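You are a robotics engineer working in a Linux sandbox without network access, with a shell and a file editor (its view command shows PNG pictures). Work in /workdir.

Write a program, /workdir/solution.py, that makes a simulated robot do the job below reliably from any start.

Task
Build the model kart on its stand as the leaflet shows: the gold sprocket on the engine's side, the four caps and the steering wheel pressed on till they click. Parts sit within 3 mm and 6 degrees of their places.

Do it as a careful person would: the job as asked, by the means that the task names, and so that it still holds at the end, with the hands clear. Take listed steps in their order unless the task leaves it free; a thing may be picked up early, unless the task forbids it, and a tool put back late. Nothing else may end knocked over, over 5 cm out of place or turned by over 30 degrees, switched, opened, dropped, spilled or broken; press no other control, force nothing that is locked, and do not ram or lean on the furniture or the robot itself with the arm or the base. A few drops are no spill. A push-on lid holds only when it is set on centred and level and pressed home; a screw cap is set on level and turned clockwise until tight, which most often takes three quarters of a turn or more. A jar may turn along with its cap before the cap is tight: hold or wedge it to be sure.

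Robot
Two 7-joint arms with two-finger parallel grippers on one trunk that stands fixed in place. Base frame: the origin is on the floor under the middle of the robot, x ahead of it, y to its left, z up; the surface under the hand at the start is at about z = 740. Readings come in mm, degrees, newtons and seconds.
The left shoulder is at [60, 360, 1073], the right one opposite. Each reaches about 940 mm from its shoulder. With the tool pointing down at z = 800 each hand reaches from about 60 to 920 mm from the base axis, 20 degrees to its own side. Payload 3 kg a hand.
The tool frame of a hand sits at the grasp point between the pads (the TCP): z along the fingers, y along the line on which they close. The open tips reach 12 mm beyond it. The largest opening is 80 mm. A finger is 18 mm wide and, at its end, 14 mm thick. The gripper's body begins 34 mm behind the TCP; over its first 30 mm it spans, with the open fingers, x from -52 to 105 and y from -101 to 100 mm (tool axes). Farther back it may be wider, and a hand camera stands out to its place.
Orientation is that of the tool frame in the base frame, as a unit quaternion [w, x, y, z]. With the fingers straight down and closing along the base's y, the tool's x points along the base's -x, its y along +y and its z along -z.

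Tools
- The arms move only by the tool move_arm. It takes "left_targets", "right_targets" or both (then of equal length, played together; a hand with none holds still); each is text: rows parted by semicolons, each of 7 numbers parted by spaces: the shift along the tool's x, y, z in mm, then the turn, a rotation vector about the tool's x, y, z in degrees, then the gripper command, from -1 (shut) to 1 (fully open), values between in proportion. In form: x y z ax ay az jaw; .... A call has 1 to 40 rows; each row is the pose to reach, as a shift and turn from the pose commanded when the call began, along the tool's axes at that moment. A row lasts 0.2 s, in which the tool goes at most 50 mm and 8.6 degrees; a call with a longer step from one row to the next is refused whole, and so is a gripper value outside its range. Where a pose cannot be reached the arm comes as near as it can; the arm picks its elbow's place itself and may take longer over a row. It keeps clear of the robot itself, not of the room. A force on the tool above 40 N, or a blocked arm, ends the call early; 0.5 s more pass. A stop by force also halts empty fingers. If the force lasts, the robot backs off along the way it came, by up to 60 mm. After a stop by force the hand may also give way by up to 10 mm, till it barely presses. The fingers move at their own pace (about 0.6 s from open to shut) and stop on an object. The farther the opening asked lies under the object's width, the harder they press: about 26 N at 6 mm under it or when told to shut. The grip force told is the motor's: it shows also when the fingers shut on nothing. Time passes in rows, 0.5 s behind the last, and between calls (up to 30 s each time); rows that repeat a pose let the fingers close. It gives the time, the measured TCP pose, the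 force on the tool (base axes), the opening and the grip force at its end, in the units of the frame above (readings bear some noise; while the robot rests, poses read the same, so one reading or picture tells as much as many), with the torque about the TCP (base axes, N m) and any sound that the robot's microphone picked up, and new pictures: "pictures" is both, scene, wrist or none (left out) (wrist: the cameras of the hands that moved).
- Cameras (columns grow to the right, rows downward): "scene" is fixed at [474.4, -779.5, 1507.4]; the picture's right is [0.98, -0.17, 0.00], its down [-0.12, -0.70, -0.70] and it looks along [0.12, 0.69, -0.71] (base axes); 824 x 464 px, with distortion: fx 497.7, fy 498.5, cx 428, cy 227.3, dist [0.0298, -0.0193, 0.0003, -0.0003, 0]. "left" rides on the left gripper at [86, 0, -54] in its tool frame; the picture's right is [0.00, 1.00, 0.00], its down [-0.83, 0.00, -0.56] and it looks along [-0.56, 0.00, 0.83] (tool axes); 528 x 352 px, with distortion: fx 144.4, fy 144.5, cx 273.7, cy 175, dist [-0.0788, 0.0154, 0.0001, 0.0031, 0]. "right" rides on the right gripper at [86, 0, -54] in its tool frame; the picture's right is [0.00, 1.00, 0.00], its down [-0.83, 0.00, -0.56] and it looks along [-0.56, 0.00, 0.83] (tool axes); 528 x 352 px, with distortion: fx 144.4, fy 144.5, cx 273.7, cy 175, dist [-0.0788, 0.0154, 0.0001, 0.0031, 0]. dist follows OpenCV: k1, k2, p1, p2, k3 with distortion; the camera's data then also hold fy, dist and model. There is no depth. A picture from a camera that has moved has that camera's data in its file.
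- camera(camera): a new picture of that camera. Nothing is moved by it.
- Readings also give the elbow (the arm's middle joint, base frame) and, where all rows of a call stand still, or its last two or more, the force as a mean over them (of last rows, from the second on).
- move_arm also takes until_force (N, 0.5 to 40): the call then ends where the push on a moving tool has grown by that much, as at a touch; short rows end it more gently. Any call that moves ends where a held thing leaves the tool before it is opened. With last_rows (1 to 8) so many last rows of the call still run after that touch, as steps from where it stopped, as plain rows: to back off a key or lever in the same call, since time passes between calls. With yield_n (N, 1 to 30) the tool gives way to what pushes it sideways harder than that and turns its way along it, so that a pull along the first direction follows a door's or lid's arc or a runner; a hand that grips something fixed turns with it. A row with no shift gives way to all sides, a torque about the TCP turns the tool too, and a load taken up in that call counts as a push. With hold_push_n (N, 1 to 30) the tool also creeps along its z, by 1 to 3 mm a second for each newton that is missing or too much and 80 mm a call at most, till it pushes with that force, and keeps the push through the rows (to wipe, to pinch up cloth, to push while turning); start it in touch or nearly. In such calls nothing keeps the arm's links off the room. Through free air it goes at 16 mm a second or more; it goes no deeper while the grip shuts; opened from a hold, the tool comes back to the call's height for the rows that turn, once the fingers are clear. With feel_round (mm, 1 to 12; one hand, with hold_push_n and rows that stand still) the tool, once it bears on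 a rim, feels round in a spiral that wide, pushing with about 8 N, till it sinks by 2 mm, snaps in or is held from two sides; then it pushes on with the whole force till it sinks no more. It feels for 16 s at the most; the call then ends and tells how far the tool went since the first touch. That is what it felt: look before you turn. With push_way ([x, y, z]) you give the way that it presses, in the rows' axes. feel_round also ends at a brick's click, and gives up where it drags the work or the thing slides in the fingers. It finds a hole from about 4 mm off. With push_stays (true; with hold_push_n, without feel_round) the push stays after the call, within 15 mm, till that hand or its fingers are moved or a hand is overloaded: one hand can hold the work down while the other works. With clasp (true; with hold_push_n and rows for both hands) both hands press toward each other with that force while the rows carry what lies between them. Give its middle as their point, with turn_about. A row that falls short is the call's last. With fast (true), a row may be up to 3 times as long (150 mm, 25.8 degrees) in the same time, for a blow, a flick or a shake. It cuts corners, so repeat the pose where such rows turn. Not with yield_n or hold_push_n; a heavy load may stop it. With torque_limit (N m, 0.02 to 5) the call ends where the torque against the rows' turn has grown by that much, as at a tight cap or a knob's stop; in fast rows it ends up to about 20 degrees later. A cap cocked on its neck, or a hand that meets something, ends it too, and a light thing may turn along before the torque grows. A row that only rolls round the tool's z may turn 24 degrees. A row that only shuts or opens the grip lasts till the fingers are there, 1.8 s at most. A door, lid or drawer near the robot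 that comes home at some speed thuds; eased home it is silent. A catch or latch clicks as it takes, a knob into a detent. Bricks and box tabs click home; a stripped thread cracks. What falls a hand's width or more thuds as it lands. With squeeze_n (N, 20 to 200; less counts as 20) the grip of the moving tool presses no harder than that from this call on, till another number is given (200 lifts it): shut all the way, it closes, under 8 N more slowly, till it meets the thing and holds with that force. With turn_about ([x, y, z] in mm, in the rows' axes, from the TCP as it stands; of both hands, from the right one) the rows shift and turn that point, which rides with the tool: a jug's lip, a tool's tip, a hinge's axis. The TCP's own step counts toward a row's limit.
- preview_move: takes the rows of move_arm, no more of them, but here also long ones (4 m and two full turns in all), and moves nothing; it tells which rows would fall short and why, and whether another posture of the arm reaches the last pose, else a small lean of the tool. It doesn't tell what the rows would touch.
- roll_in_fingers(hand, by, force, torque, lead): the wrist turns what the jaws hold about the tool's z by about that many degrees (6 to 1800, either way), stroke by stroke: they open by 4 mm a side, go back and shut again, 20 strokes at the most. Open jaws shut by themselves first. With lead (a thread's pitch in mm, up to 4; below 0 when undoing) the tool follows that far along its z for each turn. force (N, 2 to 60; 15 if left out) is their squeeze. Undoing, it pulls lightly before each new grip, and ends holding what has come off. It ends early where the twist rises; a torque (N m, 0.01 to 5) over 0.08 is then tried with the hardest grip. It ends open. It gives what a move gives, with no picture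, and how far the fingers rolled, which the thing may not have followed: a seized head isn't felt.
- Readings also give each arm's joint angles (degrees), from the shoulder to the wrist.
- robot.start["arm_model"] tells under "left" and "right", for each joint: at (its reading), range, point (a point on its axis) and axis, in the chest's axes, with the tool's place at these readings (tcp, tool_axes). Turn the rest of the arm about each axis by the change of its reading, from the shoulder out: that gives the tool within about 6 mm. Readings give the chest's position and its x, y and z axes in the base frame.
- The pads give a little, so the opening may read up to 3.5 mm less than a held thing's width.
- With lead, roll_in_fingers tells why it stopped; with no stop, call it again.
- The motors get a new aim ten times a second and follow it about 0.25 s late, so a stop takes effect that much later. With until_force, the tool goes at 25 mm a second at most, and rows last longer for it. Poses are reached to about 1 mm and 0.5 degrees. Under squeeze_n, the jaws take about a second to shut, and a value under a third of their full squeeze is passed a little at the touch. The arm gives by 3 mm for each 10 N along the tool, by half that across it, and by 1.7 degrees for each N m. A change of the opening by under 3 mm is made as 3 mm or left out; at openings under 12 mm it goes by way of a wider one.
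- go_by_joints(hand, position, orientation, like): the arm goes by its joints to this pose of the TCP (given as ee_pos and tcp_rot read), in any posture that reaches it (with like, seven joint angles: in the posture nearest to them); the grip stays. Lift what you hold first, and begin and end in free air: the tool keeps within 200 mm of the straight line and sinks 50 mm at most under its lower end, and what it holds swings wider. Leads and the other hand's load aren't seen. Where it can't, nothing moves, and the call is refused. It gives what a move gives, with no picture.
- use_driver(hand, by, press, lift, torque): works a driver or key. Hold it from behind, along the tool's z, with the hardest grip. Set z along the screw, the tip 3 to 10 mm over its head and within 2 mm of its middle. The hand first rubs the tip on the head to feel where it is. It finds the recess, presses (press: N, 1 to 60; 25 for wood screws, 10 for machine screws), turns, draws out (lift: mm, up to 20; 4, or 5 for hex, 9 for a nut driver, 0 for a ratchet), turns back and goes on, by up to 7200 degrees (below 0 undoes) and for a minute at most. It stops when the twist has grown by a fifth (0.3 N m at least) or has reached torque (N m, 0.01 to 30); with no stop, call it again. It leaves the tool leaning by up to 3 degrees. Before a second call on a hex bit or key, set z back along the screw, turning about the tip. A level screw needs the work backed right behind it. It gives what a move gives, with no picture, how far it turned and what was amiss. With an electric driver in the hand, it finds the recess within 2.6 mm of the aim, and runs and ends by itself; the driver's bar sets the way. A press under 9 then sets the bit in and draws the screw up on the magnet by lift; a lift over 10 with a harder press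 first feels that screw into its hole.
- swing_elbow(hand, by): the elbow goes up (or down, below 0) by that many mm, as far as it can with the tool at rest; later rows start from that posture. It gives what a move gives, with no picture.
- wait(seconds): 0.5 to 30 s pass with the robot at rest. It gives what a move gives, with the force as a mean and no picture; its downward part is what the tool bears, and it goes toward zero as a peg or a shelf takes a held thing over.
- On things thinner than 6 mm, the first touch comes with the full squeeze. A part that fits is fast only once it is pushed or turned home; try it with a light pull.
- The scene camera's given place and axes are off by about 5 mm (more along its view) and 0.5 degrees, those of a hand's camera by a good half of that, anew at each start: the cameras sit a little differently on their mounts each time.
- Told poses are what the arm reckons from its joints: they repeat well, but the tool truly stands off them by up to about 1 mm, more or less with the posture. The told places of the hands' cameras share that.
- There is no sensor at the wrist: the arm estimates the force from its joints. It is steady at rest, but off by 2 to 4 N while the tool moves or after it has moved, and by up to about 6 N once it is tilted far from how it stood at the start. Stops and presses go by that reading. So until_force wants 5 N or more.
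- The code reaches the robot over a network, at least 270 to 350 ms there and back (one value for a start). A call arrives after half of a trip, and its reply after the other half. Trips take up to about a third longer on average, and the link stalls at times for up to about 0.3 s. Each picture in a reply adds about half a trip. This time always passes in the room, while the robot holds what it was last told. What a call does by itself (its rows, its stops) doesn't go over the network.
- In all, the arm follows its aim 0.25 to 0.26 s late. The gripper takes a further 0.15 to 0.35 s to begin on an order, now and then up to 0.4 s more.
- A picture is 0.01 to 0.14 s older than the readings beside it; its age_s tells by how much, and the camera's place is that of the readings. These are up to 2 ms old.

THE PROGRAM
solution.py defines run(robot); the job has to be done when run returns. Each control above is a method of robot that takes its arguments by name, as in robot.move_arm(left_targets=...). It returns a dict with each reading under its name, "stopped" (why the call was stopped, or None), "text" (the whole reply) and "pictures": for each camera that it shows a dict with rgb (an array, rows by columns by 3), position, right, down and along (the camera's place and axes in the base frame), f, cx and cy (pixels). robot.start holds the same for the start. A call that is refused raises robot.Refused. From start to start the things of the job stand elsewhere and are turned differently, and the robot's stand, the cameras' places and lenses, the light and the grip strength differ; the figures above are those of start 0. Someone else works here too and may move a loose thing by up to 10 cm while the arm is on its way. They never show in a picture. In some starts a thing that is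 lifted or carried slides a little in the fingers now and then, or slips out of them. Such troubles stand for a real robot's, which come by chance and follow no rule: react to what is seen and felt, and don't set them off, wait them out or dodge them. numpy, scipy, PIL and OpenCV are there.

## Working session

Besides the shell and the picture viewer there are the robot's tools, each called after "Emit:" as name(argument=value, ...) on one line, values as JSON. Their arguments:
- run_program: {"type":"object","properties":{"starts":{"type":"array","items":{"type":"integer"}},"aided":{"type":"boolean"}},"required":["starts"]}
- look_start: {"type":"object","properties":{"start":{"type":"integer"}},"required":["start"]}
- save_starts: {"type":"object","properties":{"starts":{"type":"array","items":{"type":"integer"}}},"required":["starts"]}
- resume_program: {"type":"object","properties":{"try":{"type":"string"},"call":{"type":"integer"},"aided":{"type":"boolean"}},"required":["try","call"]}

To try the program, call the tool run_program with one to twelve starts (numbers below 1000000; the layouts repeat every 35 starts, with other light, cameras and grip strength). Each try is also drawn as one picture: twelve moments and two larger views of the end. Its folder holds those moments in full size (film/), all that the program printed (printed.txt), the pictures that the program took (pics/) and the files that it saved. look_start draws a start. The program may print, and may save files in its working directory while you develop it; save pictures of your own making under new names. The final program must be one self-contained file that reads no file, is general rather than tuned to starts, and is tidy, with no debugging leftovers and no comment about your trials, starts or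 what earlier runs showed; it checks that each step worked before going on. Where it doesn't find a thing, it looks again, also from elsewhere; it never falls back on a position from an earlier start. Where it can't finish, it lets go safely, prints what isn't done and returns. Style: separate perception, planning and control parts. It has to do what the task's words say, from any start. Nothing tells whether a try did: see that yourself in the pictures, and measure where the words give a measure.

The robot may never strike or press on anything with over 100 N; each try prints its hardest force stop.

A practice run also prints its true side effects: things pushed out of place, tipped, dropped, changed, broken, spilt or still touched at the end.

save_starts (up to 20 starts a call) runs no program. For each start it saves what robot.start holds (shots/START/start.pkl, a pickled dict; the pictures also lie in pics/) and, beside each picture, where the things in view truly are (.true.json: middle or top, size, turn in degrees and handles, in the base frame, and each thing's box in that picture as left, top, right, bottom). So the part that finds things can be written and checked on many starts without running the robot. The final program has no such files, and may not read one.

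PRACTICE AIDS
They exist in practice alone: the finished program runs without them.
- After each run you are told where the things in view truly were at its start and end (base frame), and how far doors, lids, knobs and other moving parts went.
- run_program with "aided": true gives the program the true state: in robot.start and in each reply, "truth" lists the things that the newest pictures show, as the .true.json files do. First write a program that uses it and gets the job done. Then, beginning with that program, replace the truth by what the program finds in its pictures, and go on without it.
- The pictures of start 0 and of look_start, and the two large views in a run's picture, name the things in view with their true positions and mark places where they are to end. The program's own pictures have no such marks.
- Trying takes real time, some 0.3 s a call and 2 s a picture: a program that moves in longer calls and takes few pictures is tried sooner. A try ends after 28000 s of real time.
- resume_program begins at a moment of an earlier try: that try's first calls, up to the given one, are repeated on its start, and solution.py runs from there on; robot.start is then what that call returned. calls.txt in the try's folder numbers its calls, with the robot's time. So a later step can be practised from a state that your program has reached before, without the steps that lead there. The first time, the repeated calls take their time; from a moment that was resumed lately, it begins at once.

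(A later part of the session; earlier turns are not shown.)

```bash
cd /workdir; ls; grep -n "survey\|missing\|examine seat" runs/048_start274/log.txt | head -30
```

```text
__pycache__
both.sh
build.sh
c.sh
cal.py
cal2.py
cal3.py
cal4.py
cal5.py
cal6.py
ch.pkl
clk.sh
colour_data.py
colour_fit.py
colours.pkl
dev_survey.py
devlib.py
devtail.py
diag.py
dn.py
e1.py
e2.py
endpics.py
errs.py
ev.sh
exp1.py
fit_ch.py
fit_fing.py
fit_mount.py
fit_parts.py
fitted.txt
gone.py
hl.py
ho.py
ho2.py
ih.py
ih1.py
ih2.py
ih3.py
ih4.py
kart.py
kart_old.py
kit_guess.py
lg.sh
lint.py
mfit.py
mkref.py
mosaic.py
mount.pkl
ortho.py
pf.py
pics
pl.py
poses.pkl
pt.sh
ptest.py
ranks.py
rep.py
rests.py
rev.py
rev2.py
runs
rv.py
setfn.py
shots
sl.sh
slides.py
solution.py
src
start0
stats.py
stock.py
sum.sh
sv.py
t.py
t1.py
t2.py
t223.py
t3.py
t4.py
t5.py
t6.py
t7.py
t8.py
v
watch.py
wy.py
wy2.py
100:survey [595.4 -16.4 766.4 | 0.2 0.0 -90.0] [('nose cone', 1.32, 13), ('front wheel', 1.24, 90)] missing ['seat']
624:examine seat (1.25, array([  3.6, 179.7]), 'at 807.0 56.9 764.1 yaw -175 tilt 77 TRUE  seat [ 0.   0.1 -0.1] yaw -175.0 tilt 76')
635:examine seat (1.44, array([0.4, 0.4]), 'at 807.2 56.9 763.9 yaw -175 tilt 77 TRUE  seat [-0.2  0.1  0.1] yaw -175.0 tilt 76')
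663:examine seat (1.64, array([0.7, 0.7]), 'at 476.3 208.5 774.0 yaw -91 tilt 77 TRUE  seat [-0.3 -0.5 -0. ] yaw -90.0 tilt 76')
670:examine seat (1.56, array([0.4, 0.7]), 'at 476.4 208.1 773.9 yaw -90 tilt 77 TRUE  seat [-0.4 -0.1  0.1] yaw -90.0 tilt 76')
```

```bash
cd /workdir; sed -n 95,103p runs/048_start274/log.txt | cut -c1-200; echo ...; sed -n 520,630p runs/048_start274/log.txt | cut -c1-150 | grep -v "^ *move\|^ *go" | head -70
```

```text
      settle [-0.6 0.9 0.3 | 0.1 0.3 0.0] 0.044
   #65 t97 move r 5r  -> [664.5, -463.7, 890.1] F[1.3, 1.9, -0.8] w80.0  
   #66 pic r
      settle [-0.7 1.4 0.3 | 0.1 0.3 -0.0] 0.034
mounts [86.3 0.1 -54.3 | -26.9 -26.9 87.1] [86.3 -0.1 -55.0 | -26.9 -26.9 87.1] [0.58 0.11 0.03] [-0.42 -0.69 -0.02] [-0.64 -0.32  0.07] [ 0.64  0.32 -0.07]
survey [595.4 -16.4 766.4 | 0.2 0.0 -90.0] [('nose cone', 1.32, 13), ('front wheel', 1.24, 90)] missing ['seat']
== checkpoint 66 fitted 0 real 168 cpu 32 MB 442
===== rear axle
   #67 t133 move r 26r  -> [430.0, -499.0, 1050.4] F[2.2, 1.4, -0.4] w80.0  
...
   #308 t582 move l 5r  -> [446.5, 231.9, 890.3] F[-0.7, 2.6, 1.9] w80.0  
   #309 pic l
      settle [-0.1 -0.0 0.1 | 0.0 0.0 -0.0] 0.041
   #310 t584 move l 5r  -> [446.7, 102.8, 889.9] F[-2.6, 0.7, 0.0] w80.0  
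   #311 pic l
      settle [-0.1 0.2 0.1 | 0.0 -0.1 -0.0] 0.035
   #312 t587 move l 5r  -> [586.1, 103.8, 890.0] F[-0.5, -0.5, 0.3] w80.0  
   #313 pic l
      settle [-0.0 -0.4 -0.6 | 0.0 -0.1 -0.0] 0.032
   #314 t589 move l 5r  -> [585.9, 231.8, 889.9] F[-1.2, 0.7, 1.4] w80.0  
   #315 pic l
      settle [-0.2 -0.6 0.1 | -0.1 -0.1 0.0] 0.049
   #316 t592 move l 5r  -> [585.9, 361.0, 889.5] F[-0.5, 0.8, -0.4] w80.0  
   #317 pic l
      settle [-0.3 -0.4 -0.3 | -0.0 -0.1 0.0] 0.026
   #318 t594 move l 5r  -> [586.5, 489.3, 888.7] F[-2.4, -0.7, -0.2] w80.0  
   #319 pic l
      settle [-0.4 -0.3 -0.1 | -0.1 -0.0 0.0] 0.029
   #320 t597 move l 5r  -> [716.1, 488.8, 889.7] F[-1.5, -0.4, 2.1] w80.0  
   #321 pic l
      settle [0.0 0.4 0.1 | 0.0 -0.1 0.0] 0.046
   #322 t599 move l 5r  -> [716.9, 359.6, 891.1] F[-1.8, 0.8, 1.1] w80.0  
   #323 pic l
      settle [-0.2 0.5 0.0 | -0.0 -0.1 -0.0] 0.046
   #324 t602 move l 5r  -> [716.0, 231.4, 889.3] F[-1.3, 2.1, 2.3] w80.0  
   #325 pic l
      settle [0.0 0.2 -0.2 | 0.0 -0.1 -0.0] 0.047
   #326 t604 move l 5r  -> [715.5, 102.8, 890.5] F[-2.2, -0.9, -0.5] w80.0  
   #327 pic l
      settle [-0.2 0.1 0.1 | -0.0 -0.1 -0.0] 0.037
   #328 t611 move l 26r  -> [599.9, 102.7, 889.4] F[-1.0, -1.4, 0.8] w80.0  
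   #329 pic l
      settle [-0.1 -0.4 0.3 | 0.1 0.2 0.0] 0.041
elbow left [  26.   22.   -0.  117.   -1.   40. -154.] [ -33.   45.   64.  113.  -51.   56. -122.] [310.0, 432.9, 1270.0]
   #330 t614 swin l 1r {'hand': 'left', 'by': 300} -> [600.0, 103.2, 889.2] F[-2.7, -1.1, 1.1] w80.0  {'left hand out of reach, approached as far as t
      now [  -5.   26.   31.  116.  -20.   43. -141.] [265.1, 334.1, 1325.9]
   #331 t615 move l 5r  -> [599.4, 231.9, 890.5] F[-2.8, 0.5, -0.3] w80.0  
   #332 pic l
      settle [0.1 0.1 0.1 | 0.1 0.1 -0.0] 0.038
   #333 t618 move l 5r  -> [600.3, 359.9, 889.3] F[-1.5, -1.3, -0.6] w80.0  
   #334 pic l
      settle [0.1 -0.4 0.6 | 0.1 0.3 0.0] 0.048
   #335 t621 move l 8r  -> [624.6, 427.3, 890.2] F[-2.3, -1.7, 1.4] w80.0  
   #336 pic l
      settle [0.3 -0.2 0.6 | -0.1 0.3 -0.0] 0.029
   #337 t627 move l 21r  -> [430.2, 499.4, 1051.5] F[-1.2, 1.8, 1.4] w80.0  
   #338 t629 move r 6r  -> [446.5, -411.1, 890.6] F[-0.1, 1.4, -0.3] w80.0  
   #339 pic r
      settle [0.1 -0.0 -0.1 | -0.0 -0.2 0.0] 0.049
   #340 t632 move r 5r  -> [446.6, -282.4, 889.4] F[0.9, -0.2, -0.1] w80.0  
   #341 pic r
      settle [0.3 -0.0 0.1 | -0.1 -0.1 0.0] 0.049
   #342 t634 move r 5r  -> [446.3, -153.4, 889.5] F[1.8, -1.1, -0.1] w80.0  
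   #343 pic r
      settle [-0.3 -0.5 -0.1 | -0.1 -0.1 0.0] 0.029
   #344 t637 move r 5r  -> [446.1, -25.6, 889.9] F[0.9, -0.2, 0.3] w80.0  
   #345 pic r
      settle [-0.2 0.2 0.3 | -0.1 -0.1 -0.0] 0.026
   #346 t639 move r 5r  -> [586.1, -26.0, 889.4] F[1.2, 1.9, -0.6] w80.0  
   #347 pic r
      settle [0.0 0.2 -0.1 | -0.1 -0.1 0.0] 0.036
   #348 t642 move r 5r  -> [586.2, -154.3, 889.9] F[1.3, 1.7, -0.4] w80.0  
   #349 pic r
      settle [0.0 0.5 -0.0 | 0.0 -0.0 -0.1] 0.04
   #350 t644 move r 5r  -> [586.4, -282.5, 890.2] F[1.2, 2.3, 0.4] w80.0  
   #351 pic r
      settle [0.0 0.0 -0.2 | 0.1 0.0 0.0] 0.05
   #352 t647 move r 5r  -> [585.9, -411.4, 889.6] F[1.1, 2.1, -0.3] w80.0  
   #353 pic r
      settle [-0.1 0.4 0.1 | 0.1 -0.1 0.0] 0.034
```

```bash
cd /workdir; wc -l src/*.py; grep -n "def " src/*.py | sed -n 1,400p | awk -F: '{print $1}' | uniq -c; ls runs/048_start274/pics | head -5; ls runs/048_start274/pics | wc -l
```

```text
   263 src/10_geometry.py
   203 src/20_kit.py
   134 src/25_parts.py
   194 src/30_views.py
   171 src/40_fit.py
   374 src/45_search.py
   196 src/50_world.py
    84 src/60_reach.py
   113 src/62_terrain.py
   158 src/64_grips.py
   269 src/66_planner.py
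    67 src/68_sights.py
   182 src/80_arms.py
   104 src/85_scout.py
   246 src/88_handler.py
   155 src/90_builder.py
  2913 total
     29 src/10_geometry.py
     24 src/20_kit.py
     14 src/25_parts.py
     18 src/30_views.py
     13 src/40_fit.py
     38 src/45_search.py
     20 src/50_world.py
      6 src/60_reach.py
     16 src/62_terrain.py
     12 src/64_grips.py
     25 src/66_planner.py
      5 src/68_sights.py
     27 src/80_arms.py
      9 src/85_scout.py
     22 src/88_handler.py
     12 src/90_builder.py
000_left.json
000_left.png
000_right.json
000_right.png
000_scene.json
596
```

```bash
cd /workdir; cat src/85_scout.py src/90_builder.py
```

```text
# ======================================================================================
# Control: looking
# ======================================================================================

class Trouble(Exception):
    """The job can't go on."""


class Scout:
    """Takes the cameras to where they are needed and keeps the world up to date."""

    def __init__(self, pilot):
        self.pilot, self.arms, self.world = pilot, pilot.arms, pilot.world

    def view(self, hand):
        return View(self.world.cameras[hand], *self.arms.shoot(hand))

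    def _sweep(self, middle):
        shots = {}
        for hand in HANDS:
            self.arms.asked[hand] = FULL_OPENING
            tools = survey_tools(self.arms.kinematics[hand], hand, middle)
            shots[hand] = [self.arms.shoot(hand) for tool in tools if self.pilot.go(hand, tool)]
        return shots

    def first_survey(self):
        """Finds the chassis, the leaflet and the parts."""
        pictures = list(self.arms.robot.start["pictures"].values())
        for attempt in range(3):
            middle = mat_middle(pictures)
            if middle is not None:
                shots = self._sweep(middle)
                self.arms.align()
                views = self.world.set_up(shots, middle, self.arms.mounts)
                if views is not None:
                    self.arms.follow_cameras(self.world.cameras)
                    self.world.take_stock(views)
                    return
                pictures = [picture for taken in shots.values() for picture, _ in taken]
            else:
                for hand in HANDS:
                    self.pilot.go(hand, shift(500, (150 + 150 * attempt) * SIDE[hand], 1150) @ DOWN)
                    pictures.append(self.arms.shoot(hand)[0])
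        raise Trouble("the chassis wasn't found")

    def survey(self, offset=(0, 0, 0)):
        """Looks at the whole table anew."""
        shots = self._sweep(self.world.chassis[:3, 3] + offset)
        self.world.loose = []
        self.world.take_stock([View(self.world.cameras[hand], *shot) for hand in HANDS for shot in shots[hand]])

    def look_at(self, point, **wishes):
        """Two close views of a point."""
        hand, tools = close_tools(self.pilot.planner(), point, **wishes)
        if hand is not None:
            self.arms.asked[hand] = FULL_OPENING
            tools.sort(key=lambda tool: gap_between(tool, self.arms.pose(hand))[0])
        return [self.view(hand) for tool in tools if self.pilot.go(hand, tool)]

    def examine(self, part, liked=None):
        """Looks closely at a loose part and notes how it lies; gives the views, or None if it isn't where they look.

        liked: the stop at which it will likely be taken.
        """
        world, views = self.world, []
        for _ in range(2):
            views += self.look_at(part.centre, liked=liked, unlike=part.seen_from, away=70 if part.score else 110)
            part.seen_from = views[-1].tool if views else None
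            found = world.find(part, views) if views else None
            note("examine", part.kind.name, found and (round(found.score, 2), np.round(part.kind.gap(found.pose, part.pose), 1), show(found)))  #dev
            if found is None or np.linalg.norm(found.centre - part.centre) > 25:
                views = []
            if found is not None:
                as_before = part.score > SURE_SCORE and part.upright
                part.pose, part.score = found.pose, found.score
                if views and as_before and found.score > GOOD_SCORE and found.upright:
                    break
        if found is None:
            world.loose.remove(part)
        world.follow_others(part, views)
        return views or None

    def check_kart(self):
        """Looks the kart over; a part that is no longer at its place counts as loose again. Tells whether all are."""
        world, views, count = self.world, [], len(self.world.fitted)
        for ahead in (70, -70):
            views += self.look_at(carry(world.chassis, [ahead, 0, 25]), unlike=views[-1].tool if views else None, away=90)
        chassis = world.follow_chassis(views) if views else None
        for kind, place in world.removable() if views else ():
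            if found := self.doubt(kind, chassis @ place, views, place):
                world.take_off(place, found)
        return len(world.fitted) == count

    def doubt(self, kind, goal, views, entry):
        """How a part lies if neither these views nor closer ones show it at its goal; else None.

        entry: the sighting or place under which the world knows the part.
        """
        found = self.world.inspect(kind, goal, views, entry)
        if not found.is_at(goal) and (views := self.look_at(carry(goal, kind.shape.centre))):
            found = self.world.inspect(kind, goal, views, entry)
        return None if found.is_at(goal) else found


# ======================================================================================
# Control: building
# ======================================================================================

ATTEMPTS, ROUNDS = 12, 3


class Outcome(enum.Enum):
    """How an attempt ends."""
    FITTED = "the part is at its place"
    MOVED = "things may lie otherwise now"
    REFUSED = "the part wouldn't go on"
    STUCK = "there is nothing to be tried"


class Builder:
    """Fits the parts in the leaflet's order; one that won't go is tried again after the others."""

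    def __init__(self, robot):
        self.world, self.arms = World(), Arms(robot)
        self.pilot = Pilot(self.arms, self.world)
        self.scout = Scout(self.pilot)
        self.handler = Handler(self.scout)

    def build(self):
        self.scout.first_survey()
        for _ in range(ROUNDS):
            visits = collections.Counter()
            while jobs := [(kind, place) for kind, place in self.world.ready_places() if visits[id(place)] < 2]:
                kind, place = jobs[0]
                visits[id(place)] += 1 if self.fit(kind, place) else 2
            if self.scout.check_kart() and not self.world.open_places():
                return

    def fit(self, kind, place):
        """Works at one place; tells whether it is filled, or has to wait for a part that has come off."""
        shunned = []
        for _ in range(ATTEMPTS):
            outcome = Outcome.MOVED
            with contextlib.suppress(Slip):
                outcome = self.attempt(kind, place, shunned)
            self.handler.empty_hand()
            if outcome is Outcome.FITTED:
                self.world.fitted.append((kind, place))
                checkpoint(self)  #dev
                return True
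            if outcome is Outcome.STUCK:
                return False
            if outcome is Outcome.REFUSED and not self.scout.check_kart():
                return True
        return False

    def choose(self, kind, place):
        """The loose part of this kind that is easiest to bring to the place and a carry for that, as far as there are any."""
        for offset in ((0, 0, 0), (-60, 55, 0), None):
            parts = [part for part in self.world.loose if part.kind is kind]
            if parts:
                plans = [(part, self.pilot.planner(part).direct(part.pose, self.world.chassis @ place)) for part in parts]
                return min(plans, key=lambda pair: np.inf if pair[1] is None else pair[1].cost)
            if offset is not None:
                self.scout.survey(offset)
        return None, None

    def attempt(self, kind, place, shunned):
        """Looks at a part for the place and makes its next carry."""
        part, guess = self.choose(kind, place)
        if part is None:
            return Outcome.STUCK
        if self.make_way(part, self.world.chassis @ place):
            return Outcome.MOVED
        views, goal = self.scout.examine(part, guess and guess.pick), self.world.chassis @ place
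        if views is None:
            return Outcome.MOVED
        if part.is_at(goal) and not kind.clicks:
            self.world.loose.remove(part)
            return Outcome.FITTED
        plan = self.pilot.planner(part, shunned=shunned).next_carry(goal)
        if plan is None and self.make_room(part, goal):
            return Outcome.MOVED
        plan = plan or self.pilot.planner(part, shunned=shunned).out_of_the_way(pinched=True)
        note("plan", part.kind.name, plan and (plan.pick.hand, plan.final, plan.onward is not None, round(plan.cost, 1), plan.width, plan.pick.opening, plan.put.opening, tell(plan.pick.tool), tell(inverse(plan.put.pose) @ plan.put.tool)))  #dev
        if plan is None:
            return Outcome.STUCK
        if not self.handler.pick(part, plan, views):
            shunned.append(plan.pick.tool)
        elif plan.onward is not None:
            shunned.append(plan.put.tool)
            self.handler.hand_over(plan)
        elif (stop := self.handler.stop_for(plan.put)) is not None:
            if plan.final:
                shunned.append(stop.tool)
                return Outcome.FITTED if self.handler.insert(stop) else Outcome.REFUSED
            self.handler.set_down(stop)
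        return Outcome.MOVED

    def make_room(self, part, goal):
        """Takes up a part that hems this one in or lies at its goal; tells whether it did."""
        world = self.world
        seated = {Sighting(kind, world.chassis @ place, 0): place for kind, place in world.removable()}
        near = neighbours(part, part.pose, [*world.loose, *seated])
        near += [other for other in neighbours(part, goal, world.loose) if other not in near]

        def hopeless(*gone):
            bodies = world.bodies(part, *(seated.get(other, other) for other in gone))
            return self.pilot.planner(part, bodies=bodies).next_carry(goal) is None

        for other in sorted(near, key=hopeless) if near and not hopeless(*near) else ():
            note("make room", other.kind.name)  #dev
            if other in seated:
                world.take_off(seated[other], other)
            if self.take_up(other):
                return True
        return False

    def left_undone(self):
        """The names of the parts that aren't on the kart."""
        loosened = self.arms.clicks < sum(kind.clicks for kind, _ in self.world.fitted)
        return [kind.name for kind, _ in self.world.open_places()] + ["a pressed-on part that came loose"] * loosened

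    def withdraw(self):
        """Puts down what is still held and takes the hands away."""
        with contextlib.suppress(Trouble):
            self.handler.empty_hand()
        for hand in list(self.pilot.out):
            with contextlib.suppress(Slip):
                self.pilot.park(hand)

    def make_way(self, part, goal):
        """Takes up a part that would be hemmed in once this one is at its goal; tells whether it did."""
        world, places = self.world, dict(self.world.open_places())
        for other in neighbours(part, goal, world.loose):
            planner = self.pilot.planner(other, bodies=[*world.bodies(part, other), (part.kind.shape, goal)])
            plan = planner.direct(other.pose, world.chassis @ places[other.kind])
            note("make way?", other.kind.name, plan and round(plan.cost, 1))  #dev
            if (plan is None or plan.cost > EASY_COST) and self.take_up(other):
                return True
        return False

    def take_up(self, part):
        """Picks a part up so that it can be laid aside; tells whether that worked."""
        views = self.scout.examine(part)
        plan = None if views is None else self.pilot.planner(part).out_of_the_way()
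        return plan is not None and self.handler.pick(part, plan, views)


def run(robot):
    builder = Builder(robot)
    try:
        builder.build()
    except Exception as trouble:
        note(traceback.format_exc())  #dev
        print("Stopped:", trouble)
    builder.withdraw()
    left = builder.left_undone()
    print("Not fitted: " + ", ".join(left) if left else "The kart is built.")
```

```bash
cd /workdir; grep -n "=====\|found\|search\|look\|again\|sweep\|find" runs/048_start274/log.txt | cut -c1-170 | head -60; cat src/50_world.py
```

```text
102:===== rear axle
147:===== axle cap
190:===== axle cap
233:===== front wheel
277:===== front wheel
328:===== kingpin cap
372:===== kingpin cap
414:===== seat
707:===== radiator
751:===== engine
794:===== fuel tank
839:===== silencer
889:===== steering column
934:===== steering wheel
978:===== nose cone
1413:===== number panel
1461:===== rear bumper
1505:===== side pod
1551:===== side pod
# ======================================================================================
# Perception: what lies where
# ======================================================================================

GONE_SCORE, SURE_SCORE, FAIR_SCORE, GOOD_SCORE = -0.35, 0.7, 0.82, 1.05
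ANY_WAY_UP = spread_directions(60)


def find_leaflet(gallery, ground):
    """The pose of the leaflet behind the board, or None."""
    face = [(0.51 * z, y, z) for z in (8, 25, 45) for y in np.linspace(-203, 203, 9)]
    beside = [(-8, y, 0) for y in np.linspace(-200, 200, 9)] + [(0.51 * z, y, z) for z in (8, 25, 45) for y in (-220, 220)]
    signs = np.r_[np.ones(len(face)) / len(face), -np.ones(len(beside)) / len(beside)]
    best = np.array([*ground.pose[:2, 3] + [BOARD_HALF[1] + 70, 0], 0.0])
    for reach, counts in (((70, 360, 12), (15, 37, 7)), ((10, 20, 4), (9, 9, 9))):
        tried = best + list(itertools.product(*map(np.linspace, -np.array(reach), reach, counts)))
        poses = turns_about(np.outer(tried[:, 2], UP), shifts=np.c_[tried[:, :2], np.full(len(tried), ground.table)])
        points = carry(poses, face + beside).reshape(-1, 3)
        scores = gallery.votes_at(points, gallery.nearest(points, 3), PAPER).reshape(len(poses), -1) @ signs
        best = tried[np.argmax(scores)]
    return poses[np.argmax(scores)] if scores.max() > 0.3 else None


def place_in_hand(kind, in_hand, view):
    """Two sightings of a held part: about where it was gripped, and the best one if it has slid or pivoted since."""
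    tool = view.tool
    pose, pad = tool @ in_hand, carry(tool, PAD_MIDDLE * UP)
    across = unit(np.cross(tool[:3, 1], UP))
    axes = np.c_[across, tool[:3, 1], np.cross(across, tool[:3, 1])]
    moves = np.array(list(itertools.product(range(-12, 13, 2), [0], range(-30, 5, 2), range(-18, 19, 6))), float)
    slid = turns_about(np.outer(moves[:, 3], axes[:, 1]), pad, moves[:, :3] @ axes.T) @ pose
    scores = Gallery([view]).likeness(looks_of(kind), slid, np.zeros((len(slid), 1), int)) - 0.003 * np.abs(moves).sum(1)
    found = [sighting_near(kind, Prior(start, (0.6, 0.3, 1.2, 0.7, 3, 0.7), axes), [view], point=carry(inverse(start), pad))
             for start in (pose, shift(z=-4) @ pose, *distinct(kind, slid, scores, 5, 4, 8),
                           *kind.back_to_front(pose, kind.shape.centre))]
    gaps = np.array([gap_between(one.pose, pose, carry(inverse(pose), pad)) for one in found[1:]])
    far = [one for one, gap in zip(found[1:], gaps) if gap[0] > 3 or gap[1] > 7]
    near = max((one for one in found if one not in far), key=lambda one: one.score + 0.07 * (one is found[0]))
    return near, max([near, *(one for one in far if one.centre[2] < near.centre[2] + 1)], key=lambda one: one.score)


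class World:
    """The chassis, the things round it, and the parts that are still loose or already fitted."""

    def __init__(self):
        self.cameras = {}
        self.chassis = self.ground = self.leaflet = None
        self.loose, self.fitted = [], []

    def bodies(self, *without):
        """All that is known to be there, but for some loose parts or the parts at some places."""
        fixed = [(CHASSIS.shape, self.chassis), (HOLDERS, self.ground.pose)]
        fixed += [(LEAFLET.shape, self.leaflet)] if self.leaflet is not None else []
        left_out = set(map(id, without))
        return (fixed + [(kind.shape, self.chassis @ place) for kind, place in self.fitted if id(place) not in left_out]
                + [part.body for part in self.loose if id(part) not in left_out])

    def gallery(self, views, without=None, see_through=False):
        return Gallery(views, [body for body in self.bodies(without) if body[0] not in (HOLDERS, LEAFLET.shape)], see_through)

    def set_up(self, shots, middle, mounts):
        """Calibrates the cameras and finds the chassis and the leaflet; gives the views, or None."""
        views = {}
        for hand, taken in shots.items():
            self.cameras[hand] = camera = Camera([picture for picture, _ in taken], mounts[hand])
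            views[hand] = [View(camera, picture, opening) for picture, opening in taken]
            calibrate(views[hand])
        every = [view for group in views.values() for view in group]
        level = Ground(shift(*middle + DECK_OVER_MAT * UP))
        cells = ground_cells(level, middle[:2], (150, 150), 6)
        found = Search(Gallery(every), level, CHASSIS, [UP]).best(cells)
        if found is None or found.score < SURE_SCORE:
            return None
        for group in views.values():
            calibrate(group, found.pose)
        self.chassis = reconcile(views.values(), found.pose)
        self.ground = Ground(self.chassis)
        self.leaflet = find_leaflet(Gallery(every), self.ground)
        return every

    def missing(self, kind):
        return sum(other is kind for other, _ in self.open_places()) - sum(part.kind is kind for part in self.loose)

    def take_stock(self, views):
        """Looks all over the table and on the kart for the parts that are not accounted for, at last also for leaning ones."""
        gallery = self.gallery(views)
        cells = ground_cells(self.ground, self.ground.pose[:2, 3], (330, 640))
        for enough, ups in ((SURE_SCORE, None), (FAIR_SCORE, ANY_WAY_UP)):
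            for kind in SEARCH_ORDER:
                for _ in range(self.missing(kind)):
                    found = Search(gallery, self.ground, kind, ups).best(cells)
                    if found is not None and found.score > enough:
                        self.loose.append(found)
                        gallery.claim(*found.body)
            for kind in filter(self.missing, SEARCH_ORDER):
                found = self.search_on_top(Sighting(kind, self.chassis, 0), nearest_views(views, self.chassis, 10), 150, ups)
                if found.score > enough:
                    self.loose.append(found)
                    gallery.claim(*found.body)

    def search(self, part, views, reach, ups=None):
        """The best sighting of a loose part on the ground, round the spot where it was last seen."""
        centre = part.kind.shape.centre
        flips = turns_about([angle * axis for axis in np.eye(3) for angle in (90, 180, 270)], centre)
        cells = ground_cells(self.ground, part.centre[:2], (reach + 0.5 * part.kind.shape.radius,) * 2, 3.0)
        return Search(self.gallery(views, part), self.ground, part.kind, ups).best(cells, [part.pose, *(part.pose @ flips)])

    def search_on_top(self, part, views, reach, ups=None):
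        """As search, for a part that may lie on the kart or on other things."""
        terrain = Terrain(self.ground, self.bodies(part), part.centre, (reach + 120,) * 2, 2.0, (0,))
        cells = ground_cells(terrain, part.centre[:2], (reach + 0.5 * part.kind.shape.radius,) * 2, 3.0)
        return Search(self.gallery(views, part, True), terrain, part.kind, ups).best(cells, [part.pose])

    def find(self, part, views):
        """Looks for a loose part where it was last seen, and farther off and in odder poses unless it shows well there.

        Gives None if it doesn't show at all.
        """
        found = self.search(part, views, 30)
        for enough, reach, ups in ((GOOD_SCORE, 130, None), (FAIR_SCORE, 100, ANY_WAY_UP)):
            if found.score < enough:
                rivals = found, self.search(part, views, reach, ups), self.search_on_top(part, views, 100, ups)
                found = max(rivals, key=lambda rival: rival.score)
        return found if found.score > SURE_SCORE else None

    def follow_others(self, part, views):
        """Finds the other loose parts again if these views show that they have left their spots."""
        for other in self.loose:
            if other is not part and paintwork(*other.body, views, self.bodies(other)) < GONE_SCORE:
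                found = self.search(other, views, 110)
                note("moved?", other.kind.name, show(other), "->", round(found.score, 2), show(found))  #dev
                if found.score > FAIR_SCORE:
                    other.pose, other.score = found.pose, found.score

    def confirm(self, part, pose, views, last):
        """The part's pose with the help of one more view; None if that shows it no longer there."""
        shape = part.kind.shape
        others = nearby(self.bodies(part), part.centre, shape.radius + 80)
        alone = Fit(shape, Prior(pose, (1, 1, 1, 2, 2, 2)), [last], others)
        flat = abs(pose[2, :3] @ looks_of(part.kind).rests[:, 2, :3].T).max() > 0.9999
        spread = (1, 1, 0.5, 0.2, 0.2, 2) if flat else (1, 1, 1, 2, 2, 2)
        fit = Fit(shape, Prior(pose, spread), [*views, last], others, (2, 1.5), most=300)
        note("confirm", tell(inverse(pose) @ alone.pose), round(alone.agreement, 2), tell(inverse(pose) @ fit.pose), round(fit.agreement, 2), show(Sighting(part.kind, fit.pose, 0)))  #dev
        return fit.pose if alone.agreement > 0.5 * fit.agreement and gap_between(alone.pose, pose, shape.centre)[0] < 3 else None

    def follow_chassis(self, views, others=()):
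        """The chassis as these views show it; if it has moved, so has all that lies on its board."""
        others = [*others, *((kind.shape, self.chassis @ place) for kind, place in self.fitted)]
        fit = Fit(CHASSIS.shape, Prior(self.chassis, (2, 2, 0.8, 0.25, 0.25, 0.6)), views, others, (6, 4, 2.5, 1.5), most=1200)
        note("chassis", tell(inverse(self.chassis) @ fit.pose), round(fit.agreement, 2), round(fit.length))  #dev
        if gap_between(fit.pose, self.chassis)[0] > 2.5 and fit.agreement > 0.4:
            slid = shift(z=self.chassis[2, 3] - fit.pose[2, 3]) @ Ground(fit.pose).pose @ inverse(Ground(self.chassis).pose)
            for part in self.loose:
                if self.ground.beyond_edge(part.centre) < 0:
                    part.pose = slid @ part.pose
            self.chassis = slid @ self.chassis
            self.ground = Ground(self.chassis)
        return fit.pose

    def open_places(self):
        """The kinds and places that are still to be filled, in their order."""
        return [(kind, place) for kind in BUILD_ORDER for place in kind.places
                if not any(place is taken for _, taken in self.fitted)]

    def fallen(self, kind, pose):
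        """A guess at how a part lies that fell from a pose."""
        corners = carry(pose, kind.shape.corners)
        return Sighting(kind, shift(z=-self.ground.clearance(corners).min()) @ pose, 0)

    def inspect(self, kind, goal, views, without):
        """How a part sits that was left at its goal: on its pegs, hanging on top of one or both, or back to front."""
        others = nearby(self.bodies(without), goal[:3, 3], kind.shape.radius + 80)
        cocked = turns_about(np.vstack([np.eye(3)[:2], -np.eye(3)[:2]]) * 220 / (kind.shape.radius - 5), goal[:3, 3], 4 * UP)
        starts = [goal, shift(z=kind.depth) @ goal, *(cocked @ goal if kind.shape.radius > 20 else ()),
                  *kind.back_to_front(goal, np.zeros(3))]
        sightings = [sighting_near(kind, Prior(start, (0.7, 0.7, 2, 4, 4, 3)), views, others, np.zeros(3)) for start in starts]
        found = max(sightings, key=lambda one: one.score + 0.07 * (one is sightings[0]))
        note("inspect", kind.name, len(views), tell(inverse(goal) @ found.pose), round(found.score, 2), found.is_at(goal), show(found))  #dev
        return found

    def ready_places(self):
        """The open places that wait for no other part."""
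        waiting = self.open_places()
        return [(kind, place) for kind, place in waiting if not any(other is kind.sits_on for other, _ in waiting)]

    def removable(self):
        """The kinds and places of the fitted parts that nothing holds down."""
        return [(kind, place) for kind, place in self.fitted
                if not kind.clicks and not any(other.sits_on is kind for other, _ in self.fitted)]

    def take_off(self, place, found):
        """Notes that the part which was fitted at a place is loose again."""
        self.fitted = [(kind, taken) for kind, taken in self.fitted if taken is not place]
        self.loose.append(found)
```

```bash
cd /workdir; L=runs/048_start274/log.txt; sed -n 414,706p $L | grep -v "settle\|pic \| move \|swin\|now \|elbow" | cut -c1-200 | head -30; echo ......; sed -n 978,1412p $L | grep -v "settle\|pic \| move \|swin\|now \|elbow" | cut -c1-220 | head -50; sed -n 1,200p runs/048_start274/printed.txt | head -10
```

```text
===== seat
examine seat (1.25, array([  3.6, 179.7]), 'at 807.0 56.9 764.1 yaw -175 tilt 77 TRUE  seat [ 0.   0.1 -0.1] yaw -175.0 tilt 76')
examine seat (1.44, array([0.4, 0.4]), 'at 807.2 56.9 763.9 yaw -175 tilt 77 TRUE  seat [-0.2  0.1  0.1] yaw -175.0 tilt 76')
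plan seat ('left', False, False, 3.0, 44.40088584625482, 58.40088584625482, 58.40088584625482, '[801.4 56.5 766.0 | -178.2 -7.2 -20.6]', '[-0.9 0.0 23.4 | 0.0 -90.0 -0.0]')
confirm [-1.1 -0.5 0.0 | -0.3 1.6 0.5] 0.76 [-0.4 0.0 0.1 | 0.2 0.3 -0.1] 0.69 at 807.4 57.0 763.6 yaw -176 tilt 76 TRUE  seat [-0.4 -0.   0.4] yaw -175.0 tilt 76
reach True [0.2 0.4 -0.4 | -0.2 -0.3 -0.1]
grip 44.5 44.40088584625482
in hand [-0.1 -0.0 -1.1 | -0.0 1.1 -0.0] 1.5 at 807.8 57.7 804.4 yaw -174 tilt 75 TRUE  seat [-0.8  0.3 -0.4] yaw -174.0 tilt 76
examine seat (1.64, array([0.7, 0.7]), 'at 476.3 208.5 774.0 yaw -91 tilt 77 TRUE  seat [-0.3 -0.5 -0. ] yaw -90.0 tilt 76')
examine seat (1.56, array([0.4, 0.7]), 'at 476.4 208.1 773.9 yaw -90 tilt 77 TRUE  seat [-0.4 -0.1  0.1] yaw -90.0 tilt 76')
plan seat ('left', True, False, 2.4, 44.4004718980359, 58.4004718980359, 55.4004718980359, '[476.4 204.9 775.6 | 109.4 109.2 -31.2]', '[-1.9 -0.0 25.8 | 0.0 -135.0 -0.0]')
confirm [0.2 -0.7 0.4 | 0.2 0.6 -0.2] 0.66 [-0.0 -0.2 -0.2 | -0.1 0.2 -0.1] 0.65 at 476.3 207.9 774.0 yaw -91 tilt 77 TRUE  seat [-0.3  0.1  0. ] yaw -90.0 tilt 76
reach True [-0.6 0.1 -0.1 | 0.1 -0.1 -0.0]
grip 44.5 44.4004718980359
in hand [-0.5 -0.1 -0.3 | 0.2 -0.1 -0.5] 1.35 at 476.3 208.3 813.8 yaw -90 tilt 77 TRUE  seat [-0.3  0.7  0.2] yaw -90.0 tilt 76
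in hand [0.5 -0.0 0.4 | -0.0 -1.2 -0.1] 1.25 at 595.8 19.9 824.2 yaw -90 tilt 1 TRUE  seat [ 0.2 -0.9  0.8] yaw -90.0 tilt 1
in hand [-0.0 0.0 0.3 | 0.1 0.8 0.4] 0.97 at 595.1 19.1 806.9 yaw -90 tilt 1 TRUE  seat [-0.1 -0.1  0.1] yaw -90.0 tilt 0
chassis [-0.4 -0.7 0.8 | 0.1 0.0 -0.1] 0.56 1116
aim [-0.1 0.2 10.9 | -0.3 0.7 0.1]
down [-0.1 -0.   1.4]
inspect seat 1 [-0.3 0.5 -0.8 | 0.1 0.2 0.0] 1.03 True at 595.2 19.6 795.2 yaw -90 tilt 0 TRUE  seat [-0.2  0.4  1.8] yaw -90.0 tilt 0
== checkpoint 422 fitted 8 real 613 cpu 98 MB 442
......
===== nose cone
make way? number panel 0.8
examine nose cone (1.39, array([0.3, 1.8]), 'at 538.0 -464.7 755.5 yaw -140 tilt 11 TRUE  cone [-0.   0.7  1.5] yaw -139.0 tilt 11')
examine nose cone (1.34, array([0. , 0.2]), 'at 538.1 -464.7 755.6 yaw -140 tilt 11 TRUE  cone [-0.1  0.7  1.4] yaw -139.0 tilt 11')
plan nose cone ('right', True, False, 2.9, 32.30231704239122, 46.30231704239122, 43.30231704239122, '[521.3 -449.3 777.0 | 157.4 -75.2 34.5]', '[5.7 -25.7 29.6 | -110.4 -110.4 -29.6]')
confirm [-0.3 0.4 0.5 | -0.2 0.1 0.0] 0.64 [0.0 0.1 -0.1 | 0.0 -0.4 0.0] 0.64 at 538.2 -464.7 755.5 yaw -140 tilt 11 TRUE  cone [-0.2  0.7  1.5] yaw -139.0 tilt 11
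reach True [-0.5 -0.2 -0.2 | -0.1 -0.1 -0.2]
grip 31.7 32.30231704239122
in hand [-0.1 0.0 -0.1 | 0.1 0.1 -0.0] 1.33 at 539.0 -465.4 795.9 yaw -139 tilt 12 TRUE  cone [-1.   0.4  1.1] yaw -140.0 tilt 12
go failed right (266.10769260827976, 104.17569457751073) [ -7.8  17.4   8.8 120.9 163.5 -25.2 118.6]
go failed right (289.4039365240602, 25.05964273141743) [-20.7  11.5  22.1 119.7 164.4 -32.6  80.9]
go failed right (202.22720378111617, 109.26214366220644) [-36.   48.1  53.4 114.2 163.3 -32.9 -83.2]
go failed right (226.08578980735686, 108.14680485957275) [-36.7  46.5  54.9 115.  163.1 -32.9 -83.1]
go failed right (284.6111366014838, 162.182661530383) [-37.4  45.4  57.1 116.  162.  -32.9 -84.5]
go failed right (342.80513126660776, 162.5063911940387) [-39.6  43.1  59.3 117.6 162.8 -32.6 -84.3]
make way? number panel 0.8
go failed right (82.17536575829907, 131.38046020459473) [-40.   42.9  60.1 117.8 162.  -32.7 -85.3]
go failed right (115.119093616231, 128.39816835119805) [-40.6  40.6  61.  119.  163.6 -32.6 -88.6]
examine nose cone None
go failed right (87.46192938936174, 125.92961839951008) [-41.2  40.7  61.9 119.2 162.6 -32.7 -90. ]
go failed right (112.5131001955831, 122.25244079721769) [-42.3  39.6  64.1 120.2 161.6 -33.  -91.6]
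examine nose cone None
go failed right (344.62614185602985, 64.6070218264279) [-43.2  37.6  63.9 121.1 163.6 -32.7 -94.4]
go failed right (268.47573229392265, 63.382369997829315) [-44.6  37.2  64.9 121.8 162.5 -32.8 -94.9]
go failed right (24.32988961039263, 13.81753764454316) [ -28.5   22.8   37.8  120.4  163.8  -32.7 -152. ]
go failed right (15.546031083907913, 10.664586709459769) [  -2.    22.8   23.8  116.6  163.4  -32.7 -146.6]
go failed right (25.26117583467167, 13.813756215560636) [  15.1   27.4   19.6  108.1  163.5  -32.9 -136.1]
go failed right (36.12978936816631, 22.959785476997205) [   7.1   40.    25.2   88.4  163.1  -33.1 -145.3]
go failed right (29.194381594997697, 22.21939296392305) [  -1.2   37.9   23.4   91.2  164.7  -32.3 -155. ]
go failed right (34.31260385477475, 20.298889698504055) [ -13.5   36.1   24.2   94.5  163.6  -32.9 -165.6]
go failed right (35.56313047380698, 20.7982645926274) [ -26.2   36.4   24.3   94.3  163.9  -32.5 -178.1]
go failed right (39.924170211907224, 31.93161967886708) [ -35.2   52.1   41.    75.9  146.6  -32.9 -174. ]
go failed right (33.99335530370247, 32.301260982642404) [ -17.4   51.6   24.9   68.   163.5  -32.8 -177.7]
go failed right (45.05438372904616, 34.31053300898396) [  -7.9   54.2   25.4   64.   163.7  -32.5 -171.3]
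go failed right (51.097697233370916, 39.07727670013708) [  -1.8   61.1   35.5   56.   153.   -32.8 -160.7]
go failed right (123.03422160932324, 171.05552134232167) [  -1.4   58.5   31.7   57.   161.9  -32.9 -169.8]
go failed right (133.98512977473496, 168.75355874673932) [  -2.5   58.    33.1   58.1  161.3  -33.1 -172. ]
go failed right (229.7355836778894, 166.67332267627404) [  -4.5   57.5   35.2   59.8  160.9  -32.7 -174.6]
go failed right (343.35647841400584, 164.36924876841218) [  -6.1   57.    36.8   61.   160.2  -33.  -177. ]
make way? number panel 0.8
go failed right (28.60955487557363, 12.47341773702512) [   5.4   36.7   19.4  101.7  163.4  -32.5 -202.9]
go failed right (5.907023378684946, 3.268849151044293) [  20.7   30.1   16.3  115.9  163.3  -32.9 -191.2]
examine nose cone None
go failed right (5.6942512753041035, 3.561778811837881) [  20.2   29.    17.6  116.9  163.2  -32.8 -190.6]
go failed right (14.88345466697713, 7.844421284928594) [   9.9   34.3   16.8  107.5  163.4  -32.5 -202.6]
examine nose cone None
go failed right (89.74918906149114, 26.151853885634296) [-120.5   16.8  115.   134.1  163.7  -32.8 -189.8]
go failed right (134.56437959788204, 25.74215656174541) [-121.8   17.3  116.9  134.5  162.3  -32.8 -186.5]
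   #756 t1410 go_b r 1r {'hand': 'right'} -> [506.6, -466.7, 1020.0] F[2.7, 2.4, 1.4] w79.7  
make way? number panel 0.8
The kart is built.
```

```bash
cd /workdir; L=runs/048_start274/log.txt; grep -n " #" $L | awk 'NR%25==0' | cut -c1-110 | head -40; ls runs/048_start274 | head -40
```

```text
36:   #25 pic l
73:   #50 pic r
117:   #75 t155 move l 8r {'until_force': 7.0} -> [643.1, 184.3, 771.6] F[-0.2, -1.1, 0.5] w25.9  
165:   #100 t197 move l 5r {'until_force': 14.0} -> [526.2, 250.3, 779.9] F[-1.1, 2.0, 0.9] w29.4  
209:   #125 t242 move l 2r  -> [437.6, 262.6, 803.6] F[-0.2, -0.1, 0.1] w29.4  
253:   #150 t291 move r 2r  -> [623.7, -250.0, 814.9] F[-0.8, 0.3, -1.6] w40.3  
302:   #175 t338 move r 5r {'until_force': 14.0} -> [700.7, -237.5, 792.1] F[1.8, 1.5, -3.5] w40.6  
348:   #200 t388 move r 6r {'until_force': 14.0} -> [707.1, -276.0, 780.0] F[-0.2, 1.6, -2.3] w13.4  
392:   #225 pic r
434:   #250 t471 move l 5r  -> [647.3, 305.4, 889.6] F[-1.8, 0.6, 1.8] w80.0  
471:   #275 t512 move r 5r  -> [506.1, -209.2, 889.8] F[0.3, 0.7, 0.6] w80.0  
508:   #300 pic r
545:   #325 pic l
584:   #350 t644 move r 5r  -> [586.4, -282.5, 890.2] F[1.2, 2.3, 0.4] w80.0  
622:   #375 pic l
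664:   #400 t759 move l 19r  -> [442.1, 268.3, 844.0] F[0.6, 1.0, 1.0] w80.0  
710:   #425 pic l
757:   #450 pic l
806:   #475 pic r
852:   #500 pic l
901:   #525 pic r
949:   #550 t1049 move r 8r {'until_force': 7.0} -> [472.8, -307.2, 779.2] F[1.2, 1.1, 0.5] w57.0  
992:   #575 pic r
1037:   #600 t1155 move r 6r  -> [479.1, -200.6, 838.0] F[0.6, 1.8, -1.1] w79.7  {'right hand out of reach, ap
1089:   #625 t1187 move l 6r  -> [506.8, 433.8, 889.6] F[-2.2, -0.4, 3.8] w79.7  
1126:   #650 pic l
1173:   #675 t1266 move r 4r  -> [635.8, -182.2, 901.7] F[0.0, 1.5, 0.6] w79.7  {'right hand out of reach, app
1223:   #700 t1304 swin r 1r {'hand': 'right', 'by': 300} -> [766.9, -132.1, 914.8] F[1.7, -0.1, 0.1] w79.7  {
1273:   #725 t1358 move l 5r  -> [507.1, 175.9, 890.6] F[-3.1, 0.2, 2.2] w79.7  
1312:   #750 t1395 move l 5r  -> [658.8, 305.1, 891.2] F[-1.6, 0.3, -0.3] w79.7  
1349:   #775 t1435 move r 5r  -> [777.3, -337.7, 889.9] F[2.0, 0.1, 1.1] w79.7  
1390:   #800 pic r
1440:   #825 t1530 move r 11r {'until_force': 10.5} -> [595.8, -103.6, 811.3] F[0.1, 1.4, 0.8] w27.5  
1490:   #850 pic l
1542:   #875 t1631 move r 2r {'until_force': 7.0} -> [667.8, -2.4, 802.8] F[0.7, 0.1, 1.8] w25.9  
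1589:   #900 t1677 move r 1r  -> [521.6, -21.9, 797.5] F[1.6, 1.4, 1.2] w37.8  
calls.txt
film
film.png
log.txt
pics
printed.txt
solution.py
state114.pkl
state138.pkl
state161.pkl
state188.pkl
state213.pkl
state236.pkl
state422.pkl
state445.pkl
state467.pkl
state491.pkl
state517.pkl
state541.pkl
state566.pkl
state66.pkl
state810.pkl
state833.pkl
state856.pkl
state879.pkl
state90.pkl
state902.pkl
```

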